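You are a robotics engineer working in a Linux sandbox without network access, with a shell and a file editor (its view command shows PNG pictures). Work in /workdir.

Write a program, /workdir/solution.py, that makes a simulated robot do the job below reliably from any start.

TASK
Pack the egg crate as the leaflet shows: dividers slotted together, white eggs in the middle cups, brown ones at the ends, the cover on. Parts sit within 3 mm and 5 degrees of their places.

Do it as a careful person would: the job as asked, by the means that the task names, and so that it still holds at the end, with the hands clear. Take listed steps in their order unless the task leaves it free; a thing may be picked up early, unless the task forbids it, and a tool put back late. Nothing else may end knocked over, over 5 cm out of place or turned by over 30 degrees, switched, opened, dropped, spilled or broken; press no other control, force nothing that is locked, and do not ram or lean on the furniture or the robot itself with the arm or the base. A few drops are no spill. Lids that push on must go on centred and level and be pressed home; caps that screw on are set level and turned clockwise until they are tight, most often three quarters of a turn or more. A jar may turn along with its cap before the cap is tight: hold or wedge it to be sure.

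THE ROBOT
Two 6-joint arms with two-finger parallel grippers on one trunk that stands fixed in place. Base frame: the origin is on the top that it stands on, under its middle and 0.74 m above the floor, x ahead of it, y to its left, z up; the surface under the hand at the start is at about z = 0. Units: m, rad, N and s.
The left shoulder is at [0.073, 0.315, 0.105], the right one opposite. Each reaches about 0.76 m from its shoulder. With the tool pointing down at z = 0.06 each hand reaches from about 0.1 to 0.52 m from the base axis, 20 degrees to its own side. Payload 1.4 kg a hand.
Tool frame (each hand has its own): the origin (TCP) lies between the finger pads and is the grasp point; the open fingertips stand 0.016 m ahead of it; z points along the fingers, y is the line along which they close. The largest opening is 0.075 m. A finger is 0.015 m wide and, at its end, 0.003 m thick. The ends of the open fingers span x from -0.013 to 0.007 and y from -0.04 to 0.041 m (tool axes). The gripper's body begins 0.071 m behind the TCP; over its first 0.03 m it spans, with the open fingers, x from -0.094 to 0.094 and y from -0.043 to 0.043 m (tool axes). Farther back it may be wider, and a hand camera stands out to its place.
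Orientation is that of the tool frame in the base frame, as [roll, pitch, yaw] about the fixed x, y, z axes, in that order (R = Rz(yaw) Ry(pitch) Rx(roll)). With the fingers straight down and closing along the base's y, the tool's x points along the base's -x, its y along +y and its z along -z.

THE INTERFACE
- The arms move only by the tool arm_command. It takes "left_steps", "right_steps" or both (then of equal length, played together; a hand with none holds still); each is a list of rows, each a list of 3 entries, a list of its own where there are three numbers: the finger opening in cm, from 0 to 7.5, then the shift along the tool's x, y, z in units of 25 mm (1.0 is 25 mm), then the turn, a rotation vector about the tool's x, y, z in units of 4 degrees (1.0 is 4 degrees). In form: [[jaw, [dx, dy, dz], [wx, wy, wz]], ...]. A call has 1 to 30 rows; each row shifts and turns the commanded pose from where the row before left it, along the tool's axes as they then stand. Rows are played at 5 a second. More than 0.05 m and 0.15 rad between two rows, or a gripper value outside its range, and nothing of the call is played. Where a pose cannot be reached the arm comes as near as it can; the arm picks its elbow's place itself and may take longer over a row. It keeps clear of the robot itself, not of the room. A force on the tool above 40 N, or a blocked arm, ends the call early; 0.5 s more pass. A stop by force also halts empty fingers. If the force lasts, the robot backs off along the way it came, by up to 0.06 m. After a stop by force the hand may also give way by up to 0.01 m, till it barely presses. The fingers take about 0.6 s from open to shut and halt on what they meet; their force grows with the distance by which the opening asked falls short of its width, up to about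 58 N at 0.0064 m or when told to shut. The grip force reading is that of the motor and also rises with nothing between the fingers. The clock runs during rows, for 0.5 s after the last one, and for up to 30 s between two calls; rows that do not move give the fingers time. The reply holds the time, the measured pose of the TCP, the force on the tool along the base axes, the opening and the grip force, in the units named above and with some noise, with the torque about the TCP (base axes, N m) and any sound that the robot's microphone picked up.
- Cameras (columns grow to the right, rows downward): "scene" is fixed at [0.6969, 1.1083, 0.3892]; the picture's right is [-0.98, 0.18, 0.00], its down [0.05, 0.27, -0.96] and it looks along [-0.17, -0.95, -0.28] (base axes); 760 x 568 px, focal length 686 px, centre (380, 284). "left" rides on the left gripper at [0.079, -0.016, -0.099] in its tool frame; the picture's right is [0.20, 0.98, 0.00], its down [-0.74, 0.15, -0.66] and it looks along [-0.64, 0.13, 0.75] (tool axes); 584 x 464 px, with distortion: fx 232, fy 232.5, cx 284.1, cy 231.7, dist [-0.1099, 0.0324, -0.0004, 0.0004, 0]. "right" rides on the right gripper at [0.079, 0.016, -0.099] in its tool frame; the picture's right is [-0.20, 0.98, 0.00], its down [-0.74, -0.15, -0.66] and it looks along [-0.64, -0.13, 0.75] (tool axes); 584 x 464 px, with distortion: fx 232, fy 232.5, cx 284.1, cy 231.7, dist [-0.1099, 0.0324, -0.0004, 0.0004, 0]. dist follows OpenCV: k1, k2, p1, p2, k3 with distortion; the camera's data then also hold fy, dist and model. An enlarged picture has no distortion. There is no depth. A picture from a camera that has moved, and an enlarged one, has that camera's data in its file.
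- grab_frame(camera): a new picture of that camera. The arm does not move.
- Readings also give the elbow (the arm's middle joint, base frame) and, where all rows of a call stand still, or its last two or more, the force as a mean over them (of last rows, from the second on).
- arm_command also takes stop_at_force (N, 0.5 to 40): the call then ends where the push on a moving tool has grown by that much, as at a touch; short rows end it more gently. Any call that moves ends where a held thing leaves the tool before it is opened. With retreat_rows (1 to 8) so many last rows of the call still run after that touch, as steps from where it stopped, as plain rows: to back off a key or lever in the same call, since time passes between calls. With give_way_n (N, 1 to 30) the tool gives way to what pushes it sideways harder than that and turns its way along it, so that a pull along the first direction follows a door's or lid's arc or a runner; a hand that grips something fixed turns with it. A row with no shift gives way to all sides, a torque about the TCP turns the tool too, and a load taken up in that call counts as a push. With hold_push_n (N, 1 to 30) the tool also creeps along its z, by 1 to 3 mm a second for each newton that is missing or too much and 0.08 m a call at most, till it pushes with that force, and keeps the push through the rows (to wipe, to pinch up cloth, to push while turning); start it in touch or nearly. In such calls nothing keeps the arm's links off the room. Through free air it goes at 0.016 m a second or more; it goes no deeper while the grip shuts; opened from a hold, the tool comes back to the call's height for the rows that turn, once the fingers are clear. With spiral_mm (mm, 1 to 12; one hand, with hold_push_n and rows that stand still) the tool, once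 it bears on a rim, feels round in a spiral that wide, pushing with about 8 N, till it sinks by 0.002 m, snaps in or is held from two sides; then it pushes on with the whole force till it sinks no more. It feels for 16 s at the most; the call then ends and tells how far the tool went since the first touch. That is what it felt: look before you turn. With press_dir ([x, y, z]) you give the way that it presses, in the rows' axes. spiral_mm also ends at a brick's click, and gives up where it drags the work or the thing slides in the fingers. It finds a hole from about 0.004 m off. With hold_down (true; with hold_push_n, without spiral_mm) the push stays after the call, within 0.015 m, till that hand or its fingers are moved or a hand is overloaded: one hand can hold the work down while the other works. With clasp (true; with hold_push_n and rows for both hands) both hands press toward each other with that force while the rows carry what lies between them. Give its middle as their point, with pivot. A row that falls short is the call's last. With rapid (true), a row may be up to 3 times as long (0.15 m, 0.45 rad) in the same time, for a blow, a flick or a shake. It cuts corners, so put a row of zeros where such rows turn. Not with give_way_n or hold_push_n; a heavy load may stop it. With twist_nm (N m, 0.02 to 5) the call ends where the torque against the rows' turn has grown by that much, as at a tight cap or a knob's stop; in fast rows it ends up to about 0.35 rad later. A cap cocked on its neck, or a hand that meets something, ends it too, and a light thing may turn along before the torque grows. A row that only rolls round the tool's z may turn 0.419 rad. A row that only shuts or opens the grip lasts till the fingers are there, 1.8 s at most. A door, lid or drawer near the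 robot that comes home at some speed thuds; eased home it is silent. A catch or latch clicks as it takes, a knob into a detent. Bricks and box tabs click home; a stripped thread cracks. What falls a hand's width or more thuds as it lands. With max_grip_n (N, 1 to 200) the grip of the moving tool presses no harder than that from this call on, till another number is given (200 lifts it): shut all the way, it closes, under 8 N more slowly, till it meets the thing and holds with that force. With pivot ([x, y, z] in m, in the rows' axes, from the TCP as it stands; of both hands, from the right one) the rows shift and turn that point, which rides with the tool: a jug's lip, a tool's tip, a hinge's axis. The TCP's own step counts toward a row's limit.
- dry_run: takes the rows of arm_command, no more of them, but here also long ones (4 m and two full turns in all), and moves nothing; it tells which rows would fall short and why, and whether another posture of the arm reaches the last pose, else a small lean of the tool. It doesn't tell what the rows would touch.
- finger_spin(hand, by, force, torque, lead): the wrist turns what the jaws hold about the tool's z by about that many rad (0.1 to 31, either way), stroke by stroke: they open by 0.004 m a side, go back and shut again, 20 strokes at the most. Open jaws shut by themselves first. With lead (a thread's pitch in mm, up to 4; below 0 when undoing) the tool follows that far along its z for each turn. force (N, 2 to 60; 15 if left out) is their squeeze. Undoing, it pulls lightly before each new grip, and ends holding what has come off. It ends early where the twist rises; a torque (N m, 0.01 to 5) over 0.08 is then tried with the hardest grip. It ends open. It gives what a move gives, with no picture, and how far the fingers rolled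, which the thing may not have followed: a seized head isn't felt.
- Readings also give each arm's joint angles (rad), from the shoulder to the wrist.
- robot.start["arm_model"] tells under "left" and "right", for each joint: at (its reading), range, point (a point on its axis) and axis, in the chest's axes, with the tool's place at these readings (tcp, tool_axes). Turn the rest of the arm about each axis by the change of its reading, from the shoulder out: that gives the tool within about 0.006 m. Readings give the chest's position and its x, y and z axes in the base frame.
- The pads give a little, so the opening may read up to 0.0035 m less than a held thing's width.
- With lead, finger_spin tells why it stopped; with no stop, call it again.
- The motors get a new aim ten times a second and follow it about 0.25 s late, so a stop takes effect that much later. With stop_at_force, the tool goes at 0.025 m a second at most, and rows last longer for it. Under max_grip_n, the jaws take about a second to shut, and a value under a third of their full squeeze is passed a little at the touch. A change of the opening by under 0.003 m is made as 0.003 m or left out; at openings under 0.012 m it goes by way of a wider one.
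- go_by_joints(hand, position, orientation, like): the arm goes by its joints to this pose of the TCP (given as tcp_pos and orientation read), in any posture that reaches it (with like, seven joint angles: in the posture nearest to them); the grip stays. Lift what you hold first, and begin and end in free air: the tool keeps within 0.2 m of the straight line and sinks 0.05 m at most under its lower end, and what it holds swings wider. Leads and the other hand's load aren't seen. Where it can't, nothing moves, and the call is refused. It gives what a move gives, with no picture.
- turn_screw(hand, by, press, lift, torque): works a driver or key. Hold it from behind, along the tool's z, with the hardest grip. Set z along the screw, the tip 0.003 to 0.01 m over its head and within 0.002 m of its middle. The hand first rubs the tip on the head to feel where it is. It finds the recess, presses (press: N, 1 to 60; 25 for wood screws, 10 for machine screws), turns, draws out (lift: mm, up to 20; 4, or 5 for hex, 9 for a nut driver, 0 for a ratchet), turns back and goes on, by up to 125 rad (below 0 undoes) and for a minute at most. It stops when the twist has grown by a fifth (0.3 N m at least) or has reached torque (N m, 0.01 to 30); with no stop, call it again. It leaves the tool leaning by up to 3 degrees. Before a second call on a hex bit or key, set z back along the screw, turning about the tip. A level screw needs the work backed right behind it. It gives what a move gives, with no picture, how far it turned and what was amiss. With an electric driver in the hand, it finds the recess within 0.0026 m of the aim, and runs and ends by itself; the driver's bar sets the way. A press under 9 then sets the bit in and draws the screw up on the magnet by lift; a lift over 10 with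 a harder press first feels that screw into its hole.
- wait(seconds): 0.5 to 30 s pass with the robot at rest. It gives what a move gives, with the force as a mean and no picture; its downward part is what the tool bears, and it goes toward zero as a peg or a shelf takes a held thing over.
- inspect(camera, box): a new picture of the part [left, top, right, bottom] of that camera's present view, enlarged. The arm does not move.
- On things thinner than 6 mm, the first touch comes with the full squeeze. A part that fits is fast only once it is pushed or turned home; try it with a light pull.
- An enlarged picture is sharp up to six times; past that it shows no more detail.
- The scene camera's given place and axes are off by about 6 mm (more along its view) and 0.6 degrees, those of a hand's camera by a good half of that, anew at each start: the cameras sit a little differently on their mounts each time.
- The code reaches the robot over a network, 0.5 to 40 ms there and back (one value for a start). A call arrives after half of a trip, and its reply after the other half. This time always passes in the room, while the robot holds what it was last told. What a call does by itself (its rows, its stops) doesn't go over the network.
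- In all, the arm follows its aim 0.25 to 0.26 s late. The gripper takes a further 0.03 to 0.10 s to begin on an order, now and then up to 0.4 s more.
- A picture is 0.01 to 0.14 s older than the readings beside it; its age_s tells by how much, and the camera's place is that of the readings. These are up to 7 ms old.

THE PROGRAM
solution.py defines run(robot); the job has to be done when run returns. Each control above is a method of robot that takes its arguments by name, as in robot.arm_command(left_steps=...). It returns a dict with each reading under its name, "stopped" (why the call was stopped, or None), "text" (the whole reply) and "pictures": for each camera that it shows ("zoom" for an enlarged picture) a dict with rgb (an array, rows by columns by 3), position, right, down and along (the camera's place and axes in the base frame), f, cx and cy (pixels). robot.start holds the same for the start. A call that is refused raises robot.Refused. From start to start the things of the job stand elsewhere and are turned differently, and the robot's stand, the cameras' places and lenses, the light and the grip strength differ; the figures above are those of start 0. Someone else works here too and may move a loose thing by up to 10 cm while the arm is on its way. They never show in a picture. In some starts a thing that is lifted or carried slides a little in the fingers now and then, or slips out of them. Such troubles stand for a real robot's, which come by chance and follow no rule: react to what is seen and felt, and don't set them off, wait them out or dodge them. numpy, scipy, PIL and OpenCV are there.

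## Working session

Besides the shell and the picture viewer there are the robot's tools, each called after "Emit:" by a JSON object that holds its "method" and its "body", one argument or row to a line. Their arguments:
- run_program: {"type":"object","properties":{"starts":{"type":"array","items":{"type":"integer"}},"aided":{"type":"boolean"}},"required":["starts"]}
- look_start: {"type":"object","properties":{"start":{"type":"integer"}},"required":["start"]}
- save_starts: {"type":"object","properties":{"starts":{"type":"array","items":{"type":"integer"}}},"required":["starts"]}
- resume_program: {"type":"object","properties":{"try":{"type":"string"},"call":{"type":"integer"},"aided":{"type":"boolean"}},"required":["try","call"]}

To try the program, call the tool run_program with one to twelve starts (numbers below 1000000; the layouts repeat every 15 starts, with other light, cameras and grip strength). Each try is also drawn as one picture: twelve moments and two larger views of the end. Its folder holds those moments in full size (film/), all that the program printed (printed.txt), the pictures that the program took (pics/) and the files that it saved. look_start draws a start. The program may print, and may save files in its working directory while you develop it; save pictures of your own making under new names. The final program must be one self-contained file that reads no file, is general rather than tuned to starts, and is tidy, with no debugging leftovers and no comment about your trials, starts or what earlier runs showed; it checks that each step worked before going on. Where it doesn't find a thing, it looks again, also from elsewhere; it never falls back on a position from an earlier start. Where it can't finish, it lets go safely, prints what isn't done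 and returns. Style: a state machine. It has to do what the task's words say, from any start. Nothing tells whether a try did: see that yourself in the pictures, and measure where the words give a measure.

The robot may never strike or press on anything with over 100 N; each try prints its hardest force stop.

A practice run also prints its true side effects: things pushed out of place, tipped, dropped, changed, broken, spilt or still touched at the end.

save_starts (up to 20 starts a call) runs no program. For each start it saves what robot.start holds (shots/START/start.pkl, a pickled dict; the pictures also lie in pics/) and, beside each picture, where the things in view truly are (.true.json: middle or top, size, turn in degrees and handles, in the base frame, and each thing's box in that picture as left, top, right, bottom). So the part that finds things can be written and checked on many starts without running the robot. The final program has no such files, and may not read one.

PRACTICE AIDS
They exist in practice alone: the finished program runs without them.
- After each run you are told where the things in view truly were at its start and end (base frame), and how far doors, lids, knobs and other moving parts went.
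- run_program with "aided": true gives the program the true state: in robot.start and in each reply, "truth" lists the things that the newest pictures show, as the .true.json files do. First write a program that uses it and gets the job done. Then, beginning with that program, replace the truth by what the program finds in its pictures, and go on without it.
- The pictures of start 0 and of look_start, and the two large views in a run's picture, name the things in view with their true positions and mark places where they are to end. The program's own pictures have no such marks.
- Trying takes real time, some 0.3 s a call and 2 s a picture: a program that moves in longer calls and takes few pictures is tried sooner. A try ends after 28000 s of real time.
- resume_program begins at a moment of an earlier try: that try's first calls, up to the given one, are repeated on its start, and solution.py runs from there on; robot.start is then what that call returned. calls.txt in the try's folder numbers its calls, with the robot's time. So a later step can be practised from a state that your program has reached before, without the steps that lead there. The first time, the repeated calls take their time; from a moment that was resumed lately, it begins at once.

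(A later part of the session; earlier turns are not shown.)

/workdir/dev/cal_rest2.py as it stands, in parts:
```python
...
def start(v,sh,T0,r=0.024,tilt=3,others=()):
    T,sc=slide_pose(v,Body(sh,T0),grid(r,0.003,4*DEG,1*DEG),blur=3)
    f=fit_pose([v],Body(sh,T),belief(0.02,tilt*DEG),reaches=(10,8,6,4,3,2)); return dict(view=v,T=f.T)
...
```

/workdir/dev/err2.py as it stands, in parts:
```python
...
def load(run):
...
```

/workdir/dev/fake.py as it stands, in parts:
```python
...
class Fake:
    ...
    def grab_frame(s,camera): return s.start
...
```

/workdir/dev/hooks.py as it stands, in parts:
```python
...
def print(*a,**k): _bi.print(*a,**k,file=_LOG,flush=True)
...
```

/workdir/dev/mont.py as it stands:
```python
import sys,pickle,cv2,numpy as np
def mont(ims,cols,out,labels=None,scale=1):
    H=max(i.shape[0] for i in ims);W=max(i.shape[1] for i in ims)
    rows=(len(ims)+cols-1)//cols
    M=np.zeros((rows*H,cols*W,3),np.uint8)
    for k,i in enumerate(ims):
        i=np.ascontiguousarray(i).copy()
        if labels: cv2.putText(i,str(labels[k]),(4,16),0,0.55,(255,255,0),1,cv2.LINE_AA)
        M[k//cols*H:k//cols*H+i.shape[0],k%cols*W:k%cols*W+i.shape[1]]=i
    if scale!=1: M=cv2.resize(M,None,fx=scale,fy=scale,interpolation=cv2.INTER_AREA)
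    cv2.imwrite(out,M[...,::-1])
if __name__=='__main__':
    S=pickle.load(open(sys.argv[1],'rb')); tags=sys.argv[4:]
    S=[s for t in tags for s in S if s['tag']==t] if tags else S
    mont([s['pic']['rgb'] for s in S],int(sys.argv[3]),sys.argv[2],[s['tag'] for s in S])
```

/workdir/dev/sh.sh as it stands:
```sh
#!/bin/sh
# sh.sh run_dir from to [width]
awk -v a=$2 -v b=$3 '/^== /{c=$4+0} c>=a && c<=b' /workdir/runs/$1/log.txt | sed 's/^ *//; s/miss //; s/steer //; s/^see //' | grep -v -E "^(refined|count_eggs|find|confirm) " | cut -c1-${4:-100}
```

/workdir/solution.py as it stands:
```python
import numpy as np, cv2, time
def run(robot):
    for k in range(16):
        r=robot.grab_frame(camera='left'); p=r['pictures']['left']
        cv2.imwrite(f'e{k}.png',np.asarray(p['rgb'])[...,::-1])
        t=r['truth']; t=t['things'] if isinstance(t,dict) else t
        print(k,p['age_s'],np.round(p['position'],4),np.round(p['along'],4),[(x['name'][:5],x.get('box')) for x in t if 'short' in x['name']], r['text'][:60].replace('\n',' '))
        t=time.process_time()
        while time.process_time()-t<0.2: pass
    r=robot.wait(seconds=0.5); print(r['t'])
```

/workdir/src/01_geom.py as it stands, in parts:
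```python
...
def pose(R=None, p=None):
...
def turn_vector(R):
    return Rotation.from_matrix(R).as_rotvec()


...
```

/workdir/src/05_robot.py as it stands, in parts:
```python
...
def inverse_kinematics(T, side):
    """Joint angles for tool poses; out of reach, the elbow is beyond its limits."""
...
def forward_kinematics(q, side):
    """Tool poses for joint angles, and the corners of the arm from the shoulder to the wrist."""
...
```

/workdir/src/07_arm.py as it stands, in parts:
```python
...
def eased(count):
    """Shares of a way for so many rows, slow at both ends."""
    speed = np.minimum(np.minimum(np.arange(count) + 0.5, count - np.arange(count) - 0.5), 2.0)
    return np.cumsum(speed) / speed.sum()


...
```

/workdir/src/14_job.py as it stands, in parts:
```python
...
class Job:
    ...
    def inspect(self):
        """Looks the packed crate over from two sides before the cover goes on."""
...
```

```bash
cd /workdir; cat dev/lib.py | head -60; cat dev/err5.py | head -80; ls runs/025_start9 runs/025_start9/pics | head -40
```

```text
import glob,pickle,json,sys,time
for _f in sorted(glob.glob('/workdir/src/[01]*.py')):
    exec(compile(open(_f).read(),_f,'exec'))
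sys.path.insert(0,'/workdir/dev')
from mont import mont
np.set_printoptions(precision=3,suppress=True,linewidth=170)
def load_shots(run): return {s['tag']:s for s in pickle.load(open(glob.glob(f'/workdir/runs/{run:03d}_*/shots.pkl')[0],'rb'))}
def draw(view,bodies,k=1,others=(),crop=None,found=True):
    im=cv2.resize(view.rgb,None,fx=k,fy=k,interpolation=cv2.INTER_CUBIC) if k!=1 else view.rgb.copy()
    for b in bodies:
        e=Edges(view,b,[o for o in list(bodies)+list(others) if o is not b])
        if not len(e): continue
        px=view.project(apply(b.T,e.points)); f,m=e.search(b.T,1.5,0.6)
        for p,q,mm in zip(px,f,m):
            ok=mm>0.4 and np.linalg.norm(p-q)<1.05
            c=(p+0.5)*k-0.5
            cv2.circle(im,(int(c[0]*16),int(c[1]*16)),14,(0,255,0) if ok else (255,0,0),-1,cv2.LINE_AA,4)
    if crop: im=im[crop[1]*k:crop[3]*k,crop[0]*k:crop[2]*k]
    return im
def truth_T(th,z=0): return flat(th['centre'][0],th['centre'][1],th['yaw']*DEG,z)
def fmt(d): return f'{np.round(d[:3]*1e3,1)}mm {np.round(d[3:]/DEG,2)}deg'
def calibrate(make,par,items,prior,fixed=(),rounds=4,others=lambda it:(),verbose=True):
    """items: list of dict(view,T). Bundle-adjust shape parameters."""
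    names=[k for k in par if k not in fixed]
    for rnd in range(rounds):
        sh=make(**par); shs=[make(**{**par,k:par[k]+0.002}) for k in names]
        n=len(names); H=np.eye(n)/3**2; g=np.zeros(n)
        for it in items:
            v=it['view']
            f=fit_pose([v],Body(sh,it['T']),prior,others(it),reaches=(4,2,1.5) if rnd<2 else (2,1.5)); it['T']=T=f.T; it['fit']=f
            e=Edges(v,Body(sh,T),others(it)); reach=[5,3,2,1.5,1.5,1.5,1.5,1.5][rnd]
            px,m=e.search(T,reach,0.6); miss,J=e.linearised(T,px)
            eye=apply(inv(T),v.eye); p0=v.project(apply(T,e.points))
            Js=np.column_stack([((v.project(apply(T,s.edges(eye)[0][e.index]))-p0)*e.across).sum(1)/0.002 if len(s.edges(eye)[0])==len(sh.edges(eye)[0]) else np.zeros(len(e)) for s in shs])
            w=m/(1+(miss/(0.5*reach))**2)**2/0.6**2
            A=J.T@(J*w[:,None])+prior; B=J.T@(Js*w[:,None]); C=Js.T@(Js*w[:,None])
            H+=C-B.T@np.linalg.solve(A,B); g+=Js.T@(w*miss)-B.T@np.linalg.solve(A,J.T@(w*miss))
        d=np.linalg.solve(H,g); sd=np.sqrt(np.diag(np.linalg.inv(H)))
        for k,x in zip(names,d): par[k]+=x
    if verbose:
        print({k:f'{par[k]:.2f}±{s:.2f}' for k,s in zip(names,sd)})
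        print([f"{it['fit'].support:.2f}/{it['fit'].misfit:.2f}" for it in items])
    return par
def load_pic(path):
    d=json.load(open(path[:-4]+'.json')); d={k:(np.array(v) if isinstance(v,list) else v) for k,v in d.items()}
    d['rgb']=cv2.imread(path)[...,::-1].copy(); return d
def reading(r,h): return pose(Rotation.from_euler('xyz',r[h+'_orientation']).as_matrix(),r[h+'_tcp_pos'])
def load_start(s):
    d=pickle.load(open(f'/workdir/shots/{s}/start.pkl','rb'))
    d['truth']=json.load(open(f'/workdir/shots/{s}/pics/000_scene.true.json'))['things']; return d
def render(view,bodies,step=2):
    u,v=np.meshgrid(np.arange(0,view.width,step),np.arange(0,view.height,step)); px=np.c_[u.ravel(),v.ravel()]
    d,n,s,i=cast_all(bodies,view.eye,view.rays(px))
    return i.reshape(u.shape),n.reshape(u.shape+(3,))
def outline(view,bodies,im=None):
    i,n=render(view,bodies,1); im=view.rgb.copy() if im is None else im
    e=np.zeros(i.shape,bool); e[1:]|=i[1:]!=i[:-1]; e[:,1:]|=i[:,1:]!=i[:,:-1]
    im[e]=(0,255,0); return im
import types as _ty
_m=_ty.ModuleType('sol'); sys.modules['sol']=_m
src=open('/workdir/dev/err2.py').read().split('if __'+'name__')[0]; exec(src)
def levers(q):
    slopes=np.cumsum(q[...,1:4],-1)+(0,0,CRANK)
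    return np.cumsum((np.sin(slopes)*(UPPER_ARM,FOREARM,0.13))[...,::-1],-1)[...,::-1]
RUNS=[]
for run in sys.argv[1:]:
    O=load(run)
    if run=='021_start3': O=[o for o in O if o['n']<150]
    if run=='020_start0' or 'start8' in run: O=[o for o in O if o['name']!='cover']
    RUNS.append(O)
# params: global sag(3)+tilt mean+offset means(6); per arm: off6, mount6, base6; per thing 3
idx={}; n=10; sig=[3*DEG,3*DEG,10*DEG,2*DEG]+[1*DEG]*6
for r,O in enumerate(RUNS):
    for a in sorted({o['arm'] for o in O}): idx[r,a]=n; n+=18; sig+=list(np.array([.7,.7,.9,2,1.3,1.3])*DEG)+list(mm(3.5,2.5,3.5))+[.35*DEG]*3+[1.5*MM]*3+[.3*DEG,.5*DEG,.05*DEG]
    for t in sorted({o['name'] for o in O}): idx[r,t]=n; n+=3; sig+=[.05,.05,.2]
sig=np.array(sig); G=[]
for r,O in enumerate(RUNS):
    for a in sorted({o['arm'] for o in O}):
        for t in sorted({o['name'] for o in O}):
            K=[o for o in O if o['arm']==a and o['name']==t]; o=[o for o in O if o['name']==t][0]; B=o['read']@o['given']@o['rel']
            if K: G.append((r,a,t,np.array([o['q'] for o in K]),np.array([o['F0']@o['given'] for o in K]),np.array([o['rel'] for o in K]),np.array([o['W'] for o in K]),np.array([B[0,3],B[1,3],yaw_of(B)])))
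def errs(x):
    p=x*sig; out=[]
    for r,a,t,Q,FG,REL,W,b in G:
        u=p[idx[r,a]:][:18]; dq=np.tile(u[:6]+p[4:10],(len(Q),1)); dq[:,1:4]+=levers(Q)*p[:3]
        S=pose(p=shoulder(SIDES[a])); C=FG.copy(); C[:,:3,3]+=u[6:9]; C[:,:3,:3]=turn(u[9:12])@C[:,:3,:3]
        cam=S@nudged(np.eye(4),u[12:]+(0,0,0,0,p[3],0))@inv(S)@forward_kinematics(Q+dq,SIDES[a])[0]@C; B=cam@REL
        v=b+p[idx[r,t]:][:3]; yaw=np.arctan2(B[:,1,0],B[:,0,0]); yaw=v[2]+np.round((yaw-v[2])/math.pi)*math.pi
        d=B[:,:3,3]-(v[0],v[1],CRATE_FEET*(t=='crate')); w=turn_vector(B[:,:3,:3]@turn(np.outer(-yaw,Z)))
        e=np.c_[np.einsum('ni,nij->nj',d,cam[:,:3,:3]),np.einsum('ni,nij->nj',w,cam[:,:3,:3])]; out.append((e,np.einsum('nij,nj->ni',W,e)))
    return np.vstack([o[0] for o in out]),np.vstack([o[1] for o in out])
def res(x):
    r=errs(x)[1]; return np.r_[(r/np.sqrt(1+(r**2).sum(1,keepdims=True)/60)).ravel(),x]
o=least_squares(res,np.zeros(n),max_nfev=12); p=o.x*sig; e=errs(o.x)[0]; sd=np.sqrt(np.diag(np.linalg.inv(o.jac.T@o.jac)))*sig
print('cost',2*o.cost,len(e),'sag',p[:3]/DEG,sd[:3]/DEG,'tilt',p[3]/DEG,'mean off',p[4:10]/DEG,sd[4:10]/DEG)
for k,i in idx.items():
    if k[1] in SIDES: print(sys.argv[1+k[0]],k[1],np.round(p[i:i+6]/DEG,1),fmt(p[i+6:i+12]),fmt(p[i+12:i+18]))
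print(np.quantile(np.linalg.norm(e[:,:3],axis=1),[.5,.9])*1e3,np.quantile(np.linalg.norm(e[:,3:],axis=1),[.5,.9])/DEG)
runs/025_start9:
calls.txt
e0.png
e1.png
e10.png
e11.png
e12.png
e13.png
e14.png
e15.png
e2.png
e3.png
e4.png
e5.png
e6.png
e7.png
e8.png
e9.png
film
film.png
pics
printed.txt
solution.py

runs/025_start9/pics:
090_left.json
090_left.png
091_left.json
091_left.png
092_left.json
092_left.png
093_left.json
093_left.png
094_left.json
094_left.png
095_left.json
095_left.png
096_left.json
096_left.png
097_left.json
```

```bash
cd /workdir; cat > dev/exp10.py <<'EOF'
import time
def run(robot):
    np.set_printoptions(precision=3,suppress=True,linewidth=170)
    st={'read':None}
    def rd(r): return pose(Rotation.from_euler('xyz',r['left_orientation']).as_matrix(),r['left_tcp_pos'])
    def busy(s):
        t=time.process_time()
        while time.process_time()-t<s: pass
    def scene(tag):
        r=robot.inspect(camera='scene',box=[330,60,760,382]); cv2.imwrite(f's_{tag}.png',np.asarray(r['pictures']['zoom']['rgb'])[...,::-1])
    scene('a'); r=robot.wait(seconds=3); scene('b')
    aim=rd(r); q=inverse_kinematics(aim,1); print(q)
    def go(q1,rows,tag):
        nonlocal aim,q
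        steps=[]
        for s in eased(rows):
            T=forward_kinematics(q+(q1-q)*s,1)[0]; d=inv(aim)@T; aim=T
            steps.append([3.4,(d[:3,3]/0.025).tolist(),(turn_vector(d[:3,:3])/(4*DEG)).tolist()])
        r=robot.arm_command(left_steps=steps+[[3.4,[0,0,0],[0,0,0]]]); q=q1
        gs=[]; ts=[]; t0=time.process_time()
        for k in range(6):
            p=robot.grab_frame(camera='left')['pictures']['left']; ts.append(time.process_time()-t0+0.03*k)
            gs.append(cv2.cvtColor(np.asarray(p['rgb']),cv2.COLOR_RGB2GRAY)); busy(0.25+0.12*k)
        pts=cv2.goodFeaturesToTrack(gs[-1][:200],80,0.03,8); out=[]
        for g in gs[:-1]:
            u,s,_=cv2.calcOpticalFlowPyrLK(gs[-1],g,pts,None,maxLevel=4); out.append(np.round(np.median((u-pts)[s[:,0]==1],axis=0)[0],1).tolist())
        print(tag,r['stopped'],np.array(r['left_joint angles'])[[0,1,3,4,5,6]],np.round(ts,1),out)
    def at(lift,elbow,pitch=1.3): return np.array([q[0],lift,elbow,pitch,q[4],q[5]])
    go(at(0.75,0.49),8,'shoulder up')
    go(at(0.65,0.75),5,'elbow .75')
    go(at(0.5,1.05),5,'elbow 1.05')
    go(at(0.2,1.6),8,'elbow 1.6')
    go(at(0.75,0.49),14,'elbow .49')
    go(at(0.2,1.6),14,'elbow 1.6')
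    go(at(0.5,1.05),8,'elbow 1.05')
    go(at(0.65,0.75),5,'elbow .75')
    go(at(0.75,0.49),5,'elbow .49')
    go(at(0.85,0.25),5,'elbow .25')
EOF
cat src/0[1-7]*.py dev/exp10.py > solution.py
```

```text
(no output)
```

Emit:
{"method": "resume_program", "body": {
  "try": "022_start9",
  "call": 69,
  "aided": true
}}

```text
start 9: the program ran to its end; ended at 214 s after 73 calls; force stops 0; side effects: none; picture: runs/026_start9/film.png
truly, at the start (base frame, m): egg crate middle [0.428, 0.185, 0.014], turned -59.0 degrees; long divider middle [0.583, 0.364, 0.019], turned -135.0 degrees; short divider middle [0.52, 0.428, 0.019], turned -135.0 degrees; short divider middle [0.552, 0.396, 0.019], turned -135.0 degrees; brown hen egg middle [0.211, -0.056, 0.038], turned -135.0 degrees; white hen egg middle [0.267, -0.001, 0.038], turned -135.0 degrees; brown hen egg middle [0.156, -0.111, 0.038], turned -135.0 degrees; brown hen egg middle [0.332, 0.161, 0.023], turned -90.0 degrees; white hen egg middle [0.101, -0.056, 0.038], turned -135.0 degrees; brown hen egg middle [0.156, -0.001, 0.038], turned -135.0 degrees; crate cover middle [0.734, 0.197, 0.047], turned 47.0 degrees; leaflet middle [0.527, -0.087, 0.133], turned -136.0 degrees
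truly, at the end (base frame, m): egg crate middle [0.428, 0.185, 0.014], turned -59.0 degrees; long divider middle [0.583, 0.364, 0.019], turned -135.0 degrees; short divider middle [0.52, 0.428, 0.019], turned -135.0 degrees; short divider middle [0.552, 0.396, 0.019], turned -135.0 degrees; brown hen egg middle [0.211, -0.056, 0.038], turned -135.0 degrees; white hen egg middle [0.267, -0.001, 0.038], turned -135.0 degrees; brown hen egg middle [0.156, -0.111, 0.038], turned -135.0 degrees; brown hen egg middle [0.332, 0.161, 0.023], turned -90.0 degrees; white hen egg middle [0.101, -0.056, 0.038], turned -135.0 degrees; brown hen egg middle [0.156, -0.001, 0.038], turned -135.0 degrees; crate cover middle [0.734, 0.197, 0.047], turned 47.0 degrees; leaflet middle [0.527, -0.087, 0.133], turned -136.0 degrees
9999618530273, 21.799999237060547], [-6.099999904632568, 8.699999809265137], [-0.30000001192092896, 0.4000000059604645], [-0.20000000298023224, 0.20000000298023224], [-0.10000000149011612, 0.10000000149011612]]
elbow .75 None [-0.049  0.628  1.007  1.278  1.885  0.71 ] [0.  0.3 0.7 1.2 1.9 2.7] [[0.4000000059604645, -0.6000000238418579], [0.20000000298023224, -0.4000000059604645], [-0.10000000149011612, 0.0], [-0.0, 0.0], [-0.0, 0.0]]
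elbow 1.05 None [-0.049  0.49   1.285  1.288  1.885  0.712] [0.  0.3 0.7 1.2 1.9 2.7] [[0.0, 0.10000000149011612], [0.0, 0.0], [-0.10000000149011612, 0.0], [0.0, -0.0], [-0.0, 0.0]]
elbow 1.6 None [-0.049  0.19   1.838  1.288  1.881  0.716] [0.  0.3 0.7 1.2 1.9 2.7] [[1.399999976158142, -2.700000047683716], [-0.0, -0.20000000298023224], [-0.10000000149011612, -0.20000000298023224], [-0.0, -0.10000000149011612], [-0.0, -0.0]]
elbow .49 None [-0.049  0.721  0.744  1.297  1.885  0.712] [0.  0.3 0.7 1.2 1.9 2.7] [[-0.10000000149011612, 0.20000000298023224], [-0.10000000149011612, 0.10000000149011612], [-0.0, 0.0], [-0.10000000149011612, 0.10000000149011612], [-0.10000000149011612, 0.10000000149011612]]
elbow 1.6 None [-0.045  0.188  1.84   1.288  1.881  0.712] [0.  0.3 0.7 1.2 1.9 2.7] [[-0.10000000149011612, 0.20000000298023224], [-0.10000000149011612, 0.10000000149011612], [-0.0, 0.10000000149011612], [-0.0, 0.10000000149011612], [-0.10000000149011612, 0.10000000149011612]]
elbow 1.05 None [-0.049  0.48   1.29   1.3    1.885  0.709] [0.  0.3 0.7 1.2 1.9 2.7] [[-0.20000000298023224, 0.10000000149011612], [-0.20000000298023224, 0.0], [-0.10000000149011612, 0.10000000149011612], [-0.10000000149011612, 0.0], [0.0, 0.0]]
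elbow .75 None [-0.049  0.623  1.002  1.295  1.885  0.71 ] [0.  0.3 0.7 1.2 1.9 2.7] [[-0.10000000149011612, 0.20000000298023224], [-0.10000000149011612, 0.20000000298023224], [-0.10000000149011612, 0.20000000298023224], [-0.10000000149011612, 0.20000000298023224], [-0.0, 0.10000000149011612]]
elbow .49 None [-0.047  0.728  0.73   1.3    1.887  0.709] [0.  0.3 0.7 1.2 1.9 2.7] [[-1.100000023841858, 1.399999976158142], [-0.10000000149011612, 0.10000000149011612], [-0.0, 0.0], [-0.0, 0.20000000298023224], [-0.0, 0.20000000298023224]]
elbow .25 None [-0.049  0.829  0.473  1.3    1.887  0.709] [0.  0.3 0.7 1.2 1.9 2.7] [[12.600000381469727, -13.899999618530273], [8.600000381469727, -10.199999809265137], [0.20000000298023224, -0.10000000149011612], [0.10000000149011612, -0.10000000149011612], [0.0, 0.10000000149011612]]
```

```bash
cd /workdir; cut -c1-260 runs/026_start9/printed.txt | head -3; python3 - <<'EOF'
import cv2,numpy as np
a=cv2.imread('runs/026_start9/s_a.png');b=cv2.imread('runs/026_start9/s_b.png')
cv2.imwrite('v/a.png',np.hstack([a,b]))
EOF
```

```text
[ 0.053  1.01   0.259  1.395  0.311 -0.702]
shoulder up None [-0.049  0.744  0.75   1.283  1.887  0.709] [0.  0.3 0.7 1.2 1.9 2.7] [[-14.899999618530273, 21.799999237060547], [-6.099999904632568, 8.699999809265137], [-0.30000001192092896, 0.4000000059604645], [-0.20000000298023224, 0.20000000298023224],
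elbow .75 None [-0.049  0.628  1.007  1.278  1.885  0.71 ] [0.  0.3 0.7 1.2 1.9 2.7] [[0.4000000059604645, -0.6000000238418579], [0.20000000298023224, -0.4000000059604645], [-0.10000000149011612, 0.0], [-0.0, 0.0], [-0.0, 0.0]]
```

View /workdir/v/a.png

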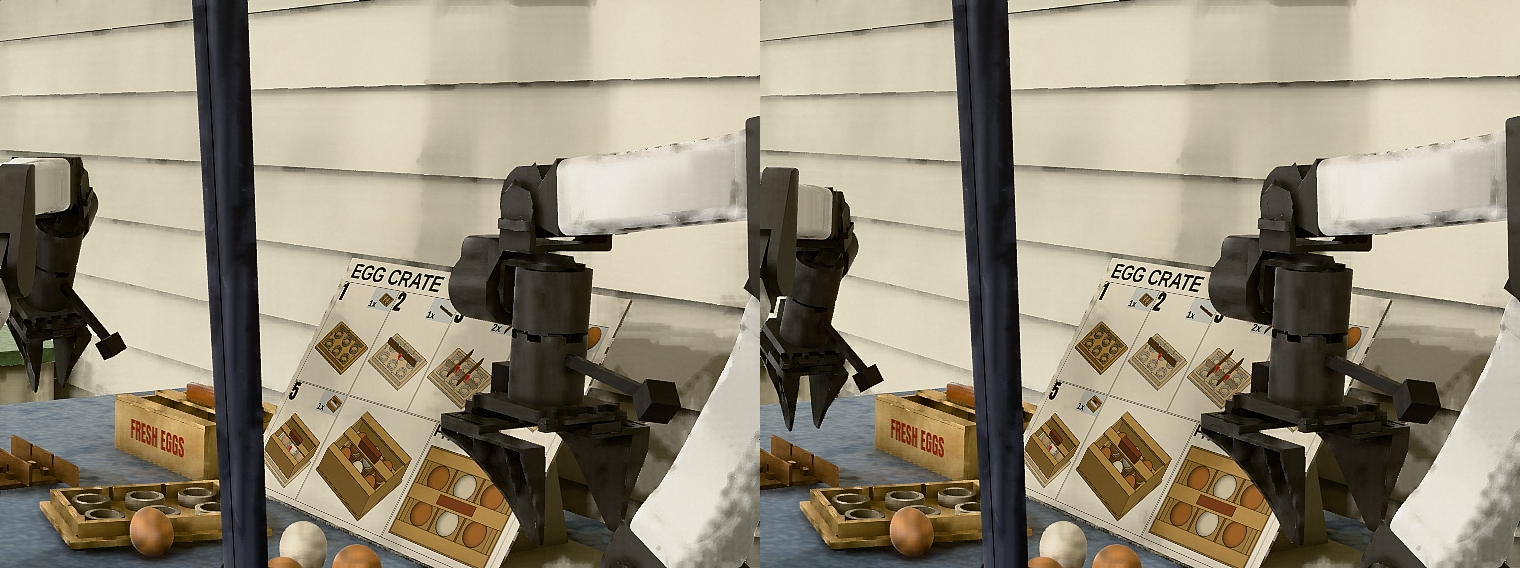

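```bash
cd /workdir; python3 dev/sum.py 22 8; dev/sh.sh 022_start8 125 200 120 | head -120
```

```text
#### 022_start8
[[] leaf 1/0.1 cove 2/0.0 crat 2/0.0 long 2/-0.1 e76 b2 w2 b2 w2 b6(tilt 86/84 h-43) b5(tilt 91/101 h-174)] L:long/0 <11 pecks> L:short/10 <7 pecks> L:short/0 
  *84 The short one doesn't sit well.* <9 pecks> L:short/30 J:short <8 pecks> R:brown/40(SHELL 265,-375,21->brown 231,61) 
  *137 !! right hand out of reach, approached as far as the arm can row 3 (row 3: joint 4 at its end (1 is at the sho* 
  *137 Setback: the right arm stopped: it fell short.* 
  *147 !! right hand out of reach, approached as far as the arm can row 5 (row 5: joint 4 at its end (1 is at the sho* R:brown/49(SHELL_TIGHTLY 509,-243,22->brown 219,121) J:brown 
  *168 Setback: the right arm stopped: it fell short.* 
  *175 Setback: there is no way to put the brown one down.* 
  *176 Setback: there is no way to put the brown one down.* 
  *176 Setback: there is no way to put the brown one down.* 
  *176 Setback: there is no way to put the brown one down.* 
  *176 Setback: there is no way to put the brown one down.* 
  *176 Not done: brown, white, white, brown, brown, cover not in place.*
== choose call 133 cpu 29
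PLAN right brown at [ 265.   -374.73   21.37] BY_SHELL cost 3.54 tilt 40 -> brown [230.99  60.54  40.92]
== take call 137 cpu 31
v37 right right: s0.87 n127 (1.5 -6.3 -3.0 | -0.03 0.34 -0.27)
v37 right brown: s1.00 n58 (-10.0 -2.9 8.3 | -7.09 7.15 -1.01)
v38 right brown: s0.89 n57 (-0.2 -3.9 1.7 | -3.94 5.05 -1.69)
grip (0, 14) -> 41.8 11.5
!! right hand out of reach, approached as far as the arm can row 3 (row 3: joint 4 at its end (1 is at the shoulder); sh
Setback: the right arm stopped: it fell short.
== recover call 147 cpu 31
!! right hand out of reach, approached as far as the arm can row 5 (row 5: joint 4 at its end (1 is at the shoulder); sh
== choose call 148 cpu 31
== put call 148 cpu 31
v39 right crate: s0.86 n438 (-1.1 4.9 -5.3 | 0.17 0.14 0.80)
v39 right brown: s0.78 n45 (1.8 2.7 -1.4 | 1.68 1.32 -0.29)
HELD brown est-true [-1.21 -0.28 -0.12] yaw 16.6 tilt 5/4.2
v40 right crate: s0.68 n278 (0.9 -1.5 0.9 | 0.15 0.37 0.07)
v40 right brown: s0.76 n32 (0.9 0.8 -0.4 | -1.02 -1.25 -0.19)
HELD brown est-true [ 0.43  0.25 -0.58] yaw 15.9 tilt 6/0.9
z 46.3 (0.5 0.6 -3.3 | 0.33 0.37 0.05) drop 6.5 Fz 0.2
z 41.8 (-0.9 -2.3 -0.5 | -0.49 0.52 0.08) drop 6.5 Fz 2.9
grip (0.052000000000000005,) -> 51.7 0.1
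v41 right crate: s0.88 n389 (1.8 -0.1 -0.1 | -0.04 -0.39 -0.38)
v41 right brown: s0.87 n40 (-0.6 -0.5 -0.7 | 4.00 -5.99 -0.35)
brown TRUE d[ 7.92 -0.5  -0.17] tilt 1 (est 2.3)
== choose call 164 cpu 34
PLAN right brown at [ 508.99 -243.39   22.31] BY_SHELL_TIGHTLY cost 6.06 tilt 49 -> brown [219.13 120.93  40.86]
== take call 168 cpu 36
v44 right right: s0.75 n121 (0.3 -0.1 0.8 | 0.13 -0.16 0.19)
v44 right brown: s0.79 n49 (7.8 1.5 -0.7 | -4.46 -1.41 1.63)
v45 right brown: s0.48 n31 (1.8 3.8 -2.0 | 2.32 -1.08 1.94)
v45 right brown wide: s0.70 n45 (-1.8 4.9 -0.7 | -6.74 0.50 -9.55)
JUMP brown
grip (0, 14) -> 41.1 12.1
Setback: the right arm stopped: it fell short.
== recover call 174 cpu 37
== choose call 175 cpu 37
== put call 175 cpu 37
Setback: there is no way to put the brown one down.
== recover call 175 cpu 37
== choose call 176 cpu 37
== put call 176 cpu 37
Setback: there is no way to put the brown one down.
== recover call 176 cpu 37
== choose call 176 cpu 37
== put call 176 cpu 37
Setback: there is no way to put the brown one down.
== recover call 176 cpu 37
== choose call 176 cpu 37
== put call 176 cpu 37
Setback: there is no way to put the brown one down.
== recover call 176 cpu 37
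== choose call 176 cpu 37
== put call 176 cpu 37
Setback: there is no way to put the brown one down.
== recover call 176 cpu 37
== retire call 176 cpu 37
z 87.2 (0.0 0.0 0.0 | 0.00 0.00 0.00) drop 6.5 Fz 0.5
grip (0.05,) -> 50.0 0.1
Not done: brown, white, white, brown, brown, cover not in place.
```

View /workdir/runs/022_start8/film.png

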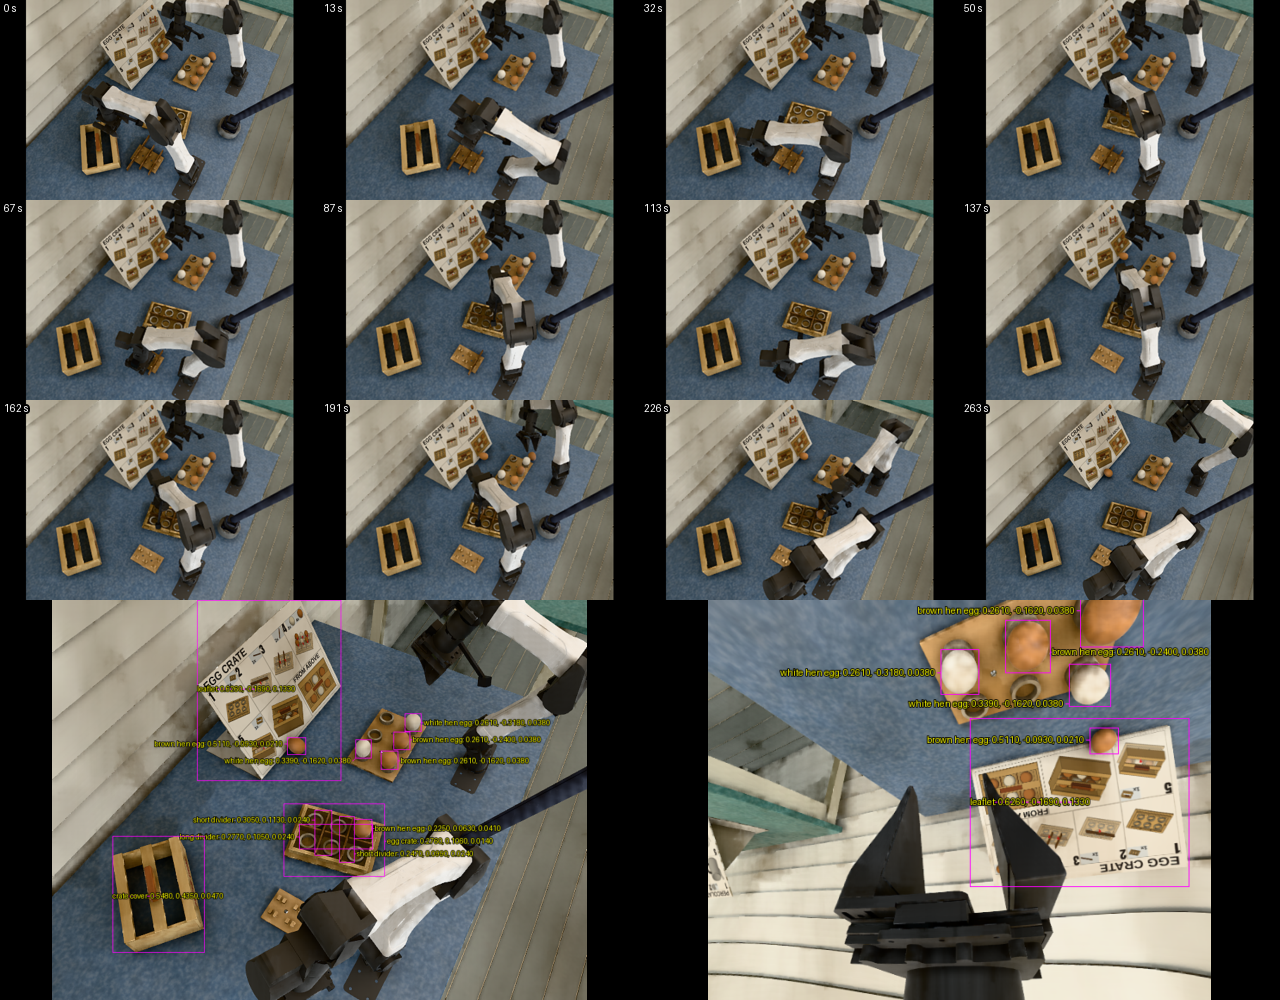

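```bash
cd /workdir; for d in runs/02[0-2]_start*; do echo $d; grep -E "HELD (short|long)|^== put|doesn't go|steer z" $d/log.txt | awk '/^== put/{if(s!="")print s, "pecks",n; s="";n=0} /HELD/{s=s" | "$2" "substr($0,index($0,"["))} /steer/{n++} /go in/{s=s" FAIL"} END{if(s!="")print s,"pecks",n}' | cut -c1-170; done
```

```text
runs/020_start0
runs/020_start3
runs/020_start6
runs/020_start8
runs/021_start3
runs/021_start6
runs/021_start8
 FAIL pecks 43
runs/021_start9
runs/022_start3
 | long [ 0.1 -0.2  1.4] yaw 0.1 tilt 2/1.2 | long [ 0.74 -0.24  1.07] yaw 0.9 tilt 1/0.2 pecks 8
 | short [ 0.26 -0.49 -0.94] yaw 0.5 tilt 0/0.6 | short [-0.06 -0.84 -0.88] yaw -0.1 tilt 1/0.1 FAIL pecks 14
 | short [-0.13 -1.73 -0.75] yaw 0.8 tilt 1/0.5 | short [-0.24 -1.12 -0.59] yaw 0.9 tilt 1/0.0 FAIL pecks 14
 | short [ 0.16 -1.06  0.55] yaw -0.0 tilt 1/0.1 | short [ 0.42 -1.2  -0.29] yaw -0.3 tilt 1/0.2 pecks 18
 | short [0.29 0.53 1.86] yaw 0.2 tilt 1/0.6 | short [-0.14  0.5   1.66] yaw -0.3 tilt 1/0.3 FAIL pecks 13
 | short [0.2  0.12 1.21] yaw -0.4 tilt 1/0.7 | short [0.32 0.42 1.23] yaw -0.3 tilt 1/0.2 pecks 18
runs/022_start6
 | long [ 0.77 -1.73  1.53] yaw 0.8 tilt 2/2.0 | long [0.16 0.12 1.42] yaw -0.1 tilt 1/0.5 pecks 10
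 | short [ 0.65 -0.91 -0.29] yaw 0.6 tilt 1/0.6 | short [ 0.33 -0.87 -0.9 ] yaw 0.7 tilt 0/0.4 FAIL pecks 14
 | short [-0.52  0.35 -1.44] yaw 0.9 tilt 1/0.3 | short [-0.48  0.54 -0.94] yaw 0.9 tilt 1/0.0 FAIL pecks 16
 | short [ 0.44 -0.62 -0.15] yaw 0.7 tilt 1/0.5 | short [ 0.45 -0.72 -0.86] yaw 0.5 tilt 0/0.2 pecks 14
 | short [0.16 0.85 2.25] yaw 0.6 tilt 1/1.6 | short [0.29 0.46 2.13] yaw 0.9 tilt 1/0.1 FAIL pecks 12
 | short [ 0.3  -0.27  0.78] yaw 0.3 tilt 1/0.6 | short [ 0.02 -0.36  0.4 ] yaw -0.0 tilt 1/0.2 pecks 9
runs/022_start8
 | long [-0.67  0.4   0.46] yaw -0.4 tilt 1/0.5 | long [-0.51  0.03  0.54] yaw -0.4 tilt 1/0.2 pecks 11
 | short [ 0.67  0.18 -0.1 ] yaw -0.2 tilt 1/0.7 | short [0.64 0.36 0.12] yaw -0.4 tilt 1/0.3 pecks 7
 | short [ 0.2   0.49 -0.62] yaw -0.2 tilt 1/0.4 | short [ 0.55  0.65 -0.01] yaw -0.2 tilt 1/0.2 pecks 9
 | short [-0.35  0.13 -0.47] yaw -0.3 tilt 1/0.7 | short [-0.19 -0.4  -0.32] yaw 0.1 tilt 0/0.3 pecks 8
runs/022_start9
 | long [ 19.63   4.97 -39.31] yaw -0.8 tilt 9/6.8 | long [ 18.59  -0.02 -39.96] yaw -0.2 tilt 7/0.1 pecks 8
 | short [-0.39  0.33  3.05] yaw 0.0 tilt 1/1.2 | short [-0.1  -0.1   3.26] yaw 0.1 tilt 1/0.2 FAIL pecks 13
 | short [-0.29 -0.43  0.38] yaw -0.1 tilt 1/1.4 | short [0.05 0.08 1.13] yaw 0.1 tilt 1/0.1 FAIL pecks 13
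 | short [ 1.67  1.6  -2.19] yaw 0.0 tilt 4/3.6 | short [ 6.74  5.51 -8.19] yaw 0.3 tilt 2/0.3 pecks 0
 FAIL pecks 13
```

```bash
cd /workdir; grep -n -E "^== |HELD|steer|Setback|TRUE" runs/022_start6/log.txt | sed -n 14,110p | cut -d: -f2- | sed 's/^ *//; s/miss //; s/steer //' | cut -c1-100
```

```text
z 23.0 (-0.3 -0.9 -5.7 | 0.01 0.04 0.15) drop 4.5 Fz -0.2
z 21.1 (0.2 -0.2 -4.7 | -0.04 -0.12 0.07) drop 7.5 Fz 0.2
z 16.7 (-0.1 -0.4 -2.5 | -0.05 -0.04 0.06) drop 7.5 Fz -0.3
z 12.9 (-0.2 -0.1 -0.7 | -0.06 -0.04 0.06) drop 7.5 Fz 1.9
long TRUE d[-17.96  -0.32   0.64] tilt 0 (est 0.5)
== choose call 48 cpu 17
== take call 48 cpu 17
short TRUE d[-11.29   0.23   1.81] tilt 1 (est 0.5)
== put call 57 cpu 18
HELD short est-true [ 0.65 -0.91 -0.29] yaw 0.6 tilt 1/0.6
HELD short est-true [ 0.33 -0.87 -0.9 ] yaw 0.7 tilt 0/0.4
z 42.8 (0.2 0.5 -15.6 | 0.03 0.22 0.13) drop 7.5 Fz 1.0
z 38.8 (0.4 0.6 -13.6 | 0.11 0.07 0.12) drop 8.9 Fz 0.4
z 32.9 (-0.2 0.8 -10.6 | 0.10 0.08 0.00) drop 6.0 Fz 0.8
z 29.1 (0.5 0.3 -8.7 | 0.12 -0.00 0.02) drop 6.0 Fz 0.4
z 26.7 (0.2 0.4 -7.5 | 0.10 0.08 -0.06) drop 6.0 Fz 0.5
z 26.4 (-0.0 0.5 -7.4 | 0.11 0.08 -0.05) drop 6.0 Fz 2.0
z 26.6 (0.5 0.0 -7.5 | 0.08 0.03 -0.14) drop 6.2 Fz 1.9
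z 26.6 (-1.3 0.6 -7.5 | 0.04 -0.02 0.06) drop 6.2 Fz 2.4
z 26.6 (-0.8 0.7 -7.5 | 0.05 -0.02 -0.18) drop 6.2 Fz 4.4
z 26.6 (1.1 -0.7 -7.5 | -0.00 -0.09 0.05) drop 6.2 Fz 4.2
z 26.4 (0.3 -0.2 -7.4 | -0.00 -0.09 0.29) drop 6.0 Fz 4.2
z 26.5 (-1.3 0.6 -7.4 | -0.00 -0.09 -0.04) drop 6.1 Fz 3.7
z 26.6 (-0.8 -0.0 -7.5 | -0.00 -0.09 0.08) drop 6.2 Fz 5.7
z 26.3 (2.2 -1.2 -7.3 | -0.00 -0.08 0.08) drop 6.0 Fz 4.9
Setback: the short one doesn't go in.
== recover call 80 cpu 20
== choose call 81 cpu 20
== put call 81 cpu 20
HELD short est-true [-0.52  0.35 -1.44] yaw 0.9 tilt 1/0.3
HELD short est-true [-0.48  0.54 -0.94] yaw 0.9 tilt 1/0.0
z 42.7 (0.5 -0.1 -15.5 | 0.01 -0.02 0.03) drop 7.5 Fz -0.2
z 36.7 (0.1 0.1 -12.5 | 0.08 0.05 0.04) drop 7.5 Fz -0.2
z 32.6 (-0.3 0.4 -10.5 | 0.11 0.20 0.02) drop 5.8 Fz 0.6
z 30.1 (-0.1 0.0 -9.2 | 0.09 0.15 0.08) drop 5.8 Fz -0.5
z 28.1 (-0.1 0.1 -8.2 | 0.12 0.20 0.08) drop 5.8 Fz 0.0
z 24.9 (0.1 0.0 -6.6 | -0.10 0.04 0.05) drop 5.8 Fz 0.4
z 24.3 (-0.5 0.3 -6.3 | -0.06 0.15 -0.00) drop 5.8 Fz 1.7
z 24.4 (0.5 -0.4 -6.4 | -0.05 0.07 -0.14) drop 5.9 Fz 1.8
z 24.3 (-0.9 0.5 -6.3 | -0.08 0.02 0.18) drop 5.8 Fz 3.8
z 24.3 (-0.6 0.5 -6.3 | 0.03 -0.06 -0.14) drop 5.8 Fz 2.2
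z 24.4 (0.9 -0.8 -6.3 | 0.04 -0.06 0.09) drop 5.9 Fz 2.1
z 24.3 (-0.1 0.2 -6.3 | 0.07 -0.01 0.39) drop 5.8 Fz 2.4
z 26.9 (-1.1 0.8 -7.6 | 0.01 -0.15 -0.12) drop 8.4 Fz 5.9
z 26.2 (-0.4 -0.1 -7.3 | -0.02 -0.20 -0.06) drop 7.7 Fz 6.7
z 26.4 (2.2 -1.1 -7.4 | 0.09 0.04 -0.01) drop 8.0 Fz 6.3
z 22.8 (0.1 0.1 -5.6 | 0.10 0.10 0.02) drop 5.8 Fz 0.2
Setback: the short one doesn't go in.
== recover call 104 cpu 22
== choose call 105 cpu 22
== put call 105 cpu 22
HELD short est-true [ 0.44 -0.62 -0.15] yaw 0.7 tilt 1/0.5
HELD short est-true [ 0.45 -0.72 -0.86] yaw 0.5 tilt 0/0.2
z 42.8 (0.2 0.4 -15.6 | 0.07 0.10 0.23) drop 7.5 Fz 1.1
z 37.0 (0.4 0.3 -12.7 | 0.04 0.08 0.21) drop 7.6 Fz 0.3
z 34.3 (0.1 0.5 -11.3 | 0.12 0.16 0.08) drop 6.9 Fz 0.6
z 32.4 (-0.3 0.2 -10.4 | 0.17 0.17 0.05) drop 7.7 Fz 0.8
z 28.9 (-0.1 0.2 -8.6 | -0.02 0.02 0.07) drop 7.7 Fz -0.4
z 27.1 (-0.1 0.1 -7.7 | -0.05 0.07 0.05) drop 7.7 Fz 0.4
z 26.6 (-0.4 0.2 -7.5 | 0.01 0.03 -0.11) drop 7.7 Fz 1.9
z 26.3 (0.6 -0.6 -7.3 | 0.02 0.03 -0.21) drop 7.7 Fz 4.9
z 26.3 (-1.2 0.2 -7.3 | 0.05 0.07 -0.01) drop 7.7 Fz 4.5
z 26.3 (-0.5 0.4 -7.3 | 0.02 0.03 -0.25) drop 7.7 Fz 4.1
z 25.2 (1.7 -1.1 -6.7 | -0.09 -0.10 0.23) drop 7.7 Fz 4.4
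z 24.7 (-0.9 0.2 -6.5 | 0.06 0.14 0.46) drop 7.7 Fz 1.2
z 21.7 (-0.0 -0.4 -5.0 | -0.06 -0.02 -0.00) drop 10.7 Fz 0.8
z 14.8 (-0.1 -0.3 -1.5 | -0.10 -0.07 -0.03) drop 10.7 Fz 0.2
short TRUE d[-17.49  -3.32   0.68] tilt 0 (est 0.1)
== choose call 128 cpu 24
== take call 128 cpu 24
short TRUE d[-18.45  -3.54  -5.  ] tilt 4 (est 2.3)
== put call 139 cpu 27
HELD short est-true [0.16 0.85 2.25] yaw 0.6 tilt 1/1.6
HELD short est-true [0.29 0.46 2.13] yaw 0.9 tilt 1/0.1
z 42.7 (0.4 0.4 -15.6 | -0.02 0.04 0.07) drop 7.5 Fz 0.2
z 33.5 (0.3 0.4 -11.0 | 0.04 0.01 0.06) drop 4.5 Fz 0.8
z 29.4 (-0.2 0.4 -8.9 | 0.08 0.11 0.05) drop 4.5 Fz 1.0
z 29.1 (-0.5 0.4 -8.8 | 0.10 0.14 0.00) drop 4.5 Fz 2.6
z 28.8 (0.9 -0.4 -8.6 | 0.12 0.20 -0.10) drop 4.5 Fz 2.8
z 29.3 (-1.3 0.7 -8.8 | 0.07 0.05 0.14) drop 5.0 Fz 1.8
z 29.4 (-0.1 0.5 -8.9 | 0.03 -0.09 -0.14) drop 5.1 Fz 2.9
z 29.4 (1.4 -0.7 -8.9 | 0.04 0.01 0.07) drop 5.1 Fz 4.4
z 29.0 (-0.6 0.3 -8.7 | 0.06 0.13 0.35) drop 4.7 Fz 0.6
z 29.2 (-1.8 0.7 -8.8 | 0.07 0.05 -0.01) drop 4.9 Fz 1.8
z 29.4 (-0.4 0.2 -8.9 | 0.00 -0.14 0.12) drop 5.1 Fz 2.8
z 29.4 (2.5 -1.1 -8.9 | -0.01 -0.13 -0.04) drop 5.1 Fz 3.4
Setback: the short one doesn't go in.
== recover call 159 cpu 29
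== choose call 160 cpu 29
== put call 160 cpu 29
HELD short est-true [ 0.3  -0.27  0.78] yaw 0.3 tilt 1/0.6
HELD short est-true [ 0.02 -0.36  0.4 ] yaw -0.0 tilt 1/0.2
z 42.0 (0.1 -0.3 -15.2 | 0.07 -0.00 0.00) drop 7.5 Fz 0.5
z 34.1 (-0.4 -0.2 -11.3 | 0.06 0.08 -0.01) drop 4.5 Fz 0.0
z 29.8 (-0.0 -0.1 -9.1 | 0.05 0.06 0.04) drop 4.5 Fz 0.1
z 25.3 (0.2 0.0 -6.8 | 0.04 0.06 0.04) drop 4.5 Fz -1.0
z 22.8 (-0.6 0.2 -5.6 | 0.08 0.21 0.03) drop 4.5 Fz 0.7
```

```bash
cd /workdir; cat dev/ed.py; cp -r src bak/src_022; cat dev/fake.py; python3 - <<'EOF'
import pickle
d=pickle.load(open('/workdir/shots/0/start.pkl','rb'))
for j in d['arm_model']['left']['joints'] if isinstance(d['arm_model']['left'],dict) and 'joints' in d['arm_model']['left'] else d['arm_model']['left']: print(j)
EOF
```

```text
import glob
def sub(key,a,b,n=1):
    path=glob.glob(f'/workdir/src/{key}*')[0] if key[0].isdigit() else '/workdir/dev/'+key
    s=open(path).read(); assert s.count(a)>=1,(path,a[:80]); open(path,'w').write(s.replace(a,b) if n==0 else s.replace(a,b,n))
def cut(key,a,b,new):
    """replace from the start of a up to (not including) b"""
    path=glob.glob(f'/workdir/src/{key}*')[0] if key[0].isdigit() else '/workdir/dev/'+key
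    s=open(path).read(); i=s.index(a); j=len(s) if b is None else s.index(b,i); open(path,'w').write(s[:i]+new+s[j:])
exec(open('/workdir/dev/lib.py').read())
class Fake:
    class Refused(Exception): pass
    def __init__(s,n): s.start=load_start(n)
    def grab_frame(s,camera): return s.start
def fake_world(n,packed=False):
    r=Fake(n); w=World(r); T=r.start['truth']
    def get(k): return [t for t in T if k in t['name']]
    for th,k,z in((w.crate,'egg crate',CRATE_FEET),(w.cover,'crate cover',0),(w.leaflet,'leaflet',0)):
        if get(k): th.put(Table,truth_T(get(k)[0],z),resting(1e-3,.01))
    if get('leaflet'): pass
    L,S=get('long div'),get('short div')
    if L and len(S)==2:
        mid=min(S,key=lambda s:np.linalg.norm(np.subtract(s['centre'],L[0]['centre'])))
        d=np.subtract(L[0]['centre'],mid['centre']); w.rack.put(Table,flat(*mid['centre'][:2],math.atan2(d[1],d[0])-math.pi/2),resting(1e-3,.01))
    E=get('hen'); on=[e for e in E if abs(e['centre'][2]-.038)<.002]
    best=None
    for c in BOARD_CUPS:
        B=flat(*on[0]['centre'][:2],on[0]['yaw']*DEG)@pose(p=-c*(1,1,0))
        k=sum(min(np.linalg.norm(apply(B,c2)-e['centre']) for c2 in BOARD_CUPS)<.004 for e in on)
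        if best is None or k>best[0]: best=(k,B)
    w.board.put(Table,best[1],resting(1e-3,.01))
    w.things=[t for t in w.things if t.name!='egg']
    if packed:
        for t,g in zip(w.named('long','short'),w.goals): w.seat(t,g,g.offset)
    if packed==2:
        for g in w.goals[3:9]: w.seat(w.add(g.kind),g,g.offset)
    else:
        for e in E:
            t=w.add(e['name'].split()[0])
            if e in on:
                c=min(w.cups,key=lambda c:np.linalg.norm(c.T[:3,3]-e['centre'])); w.seat(t,c,c.offset)
            else: t.put(Table,pose(turn(Z*e['yaw']*DEG)@turn(Y*e['tilt']*DEG),e['centre']),resting(1e-3,.01))
    return w
def hname(h): return [k for k,v in globals().items() if v is h and k.startswith('BY')][0]
def show(p):
    if not p: return 'None'
    T=p.thing.T@p.hold
    return f"{p.arm.name} {hname(p.handling)} c{p.cost:.2f} tilt {angle(T[:3,2],-Z)/DEG:.0f} hold {p.hold[:3,3]*1e3} -> {p.place.kind} {p.place.T[:2,3]*1e3} {yaw_of(p.place.T)/DEG:.0f}"
at
range
point
axis
slides
tcp
tool_axes
```

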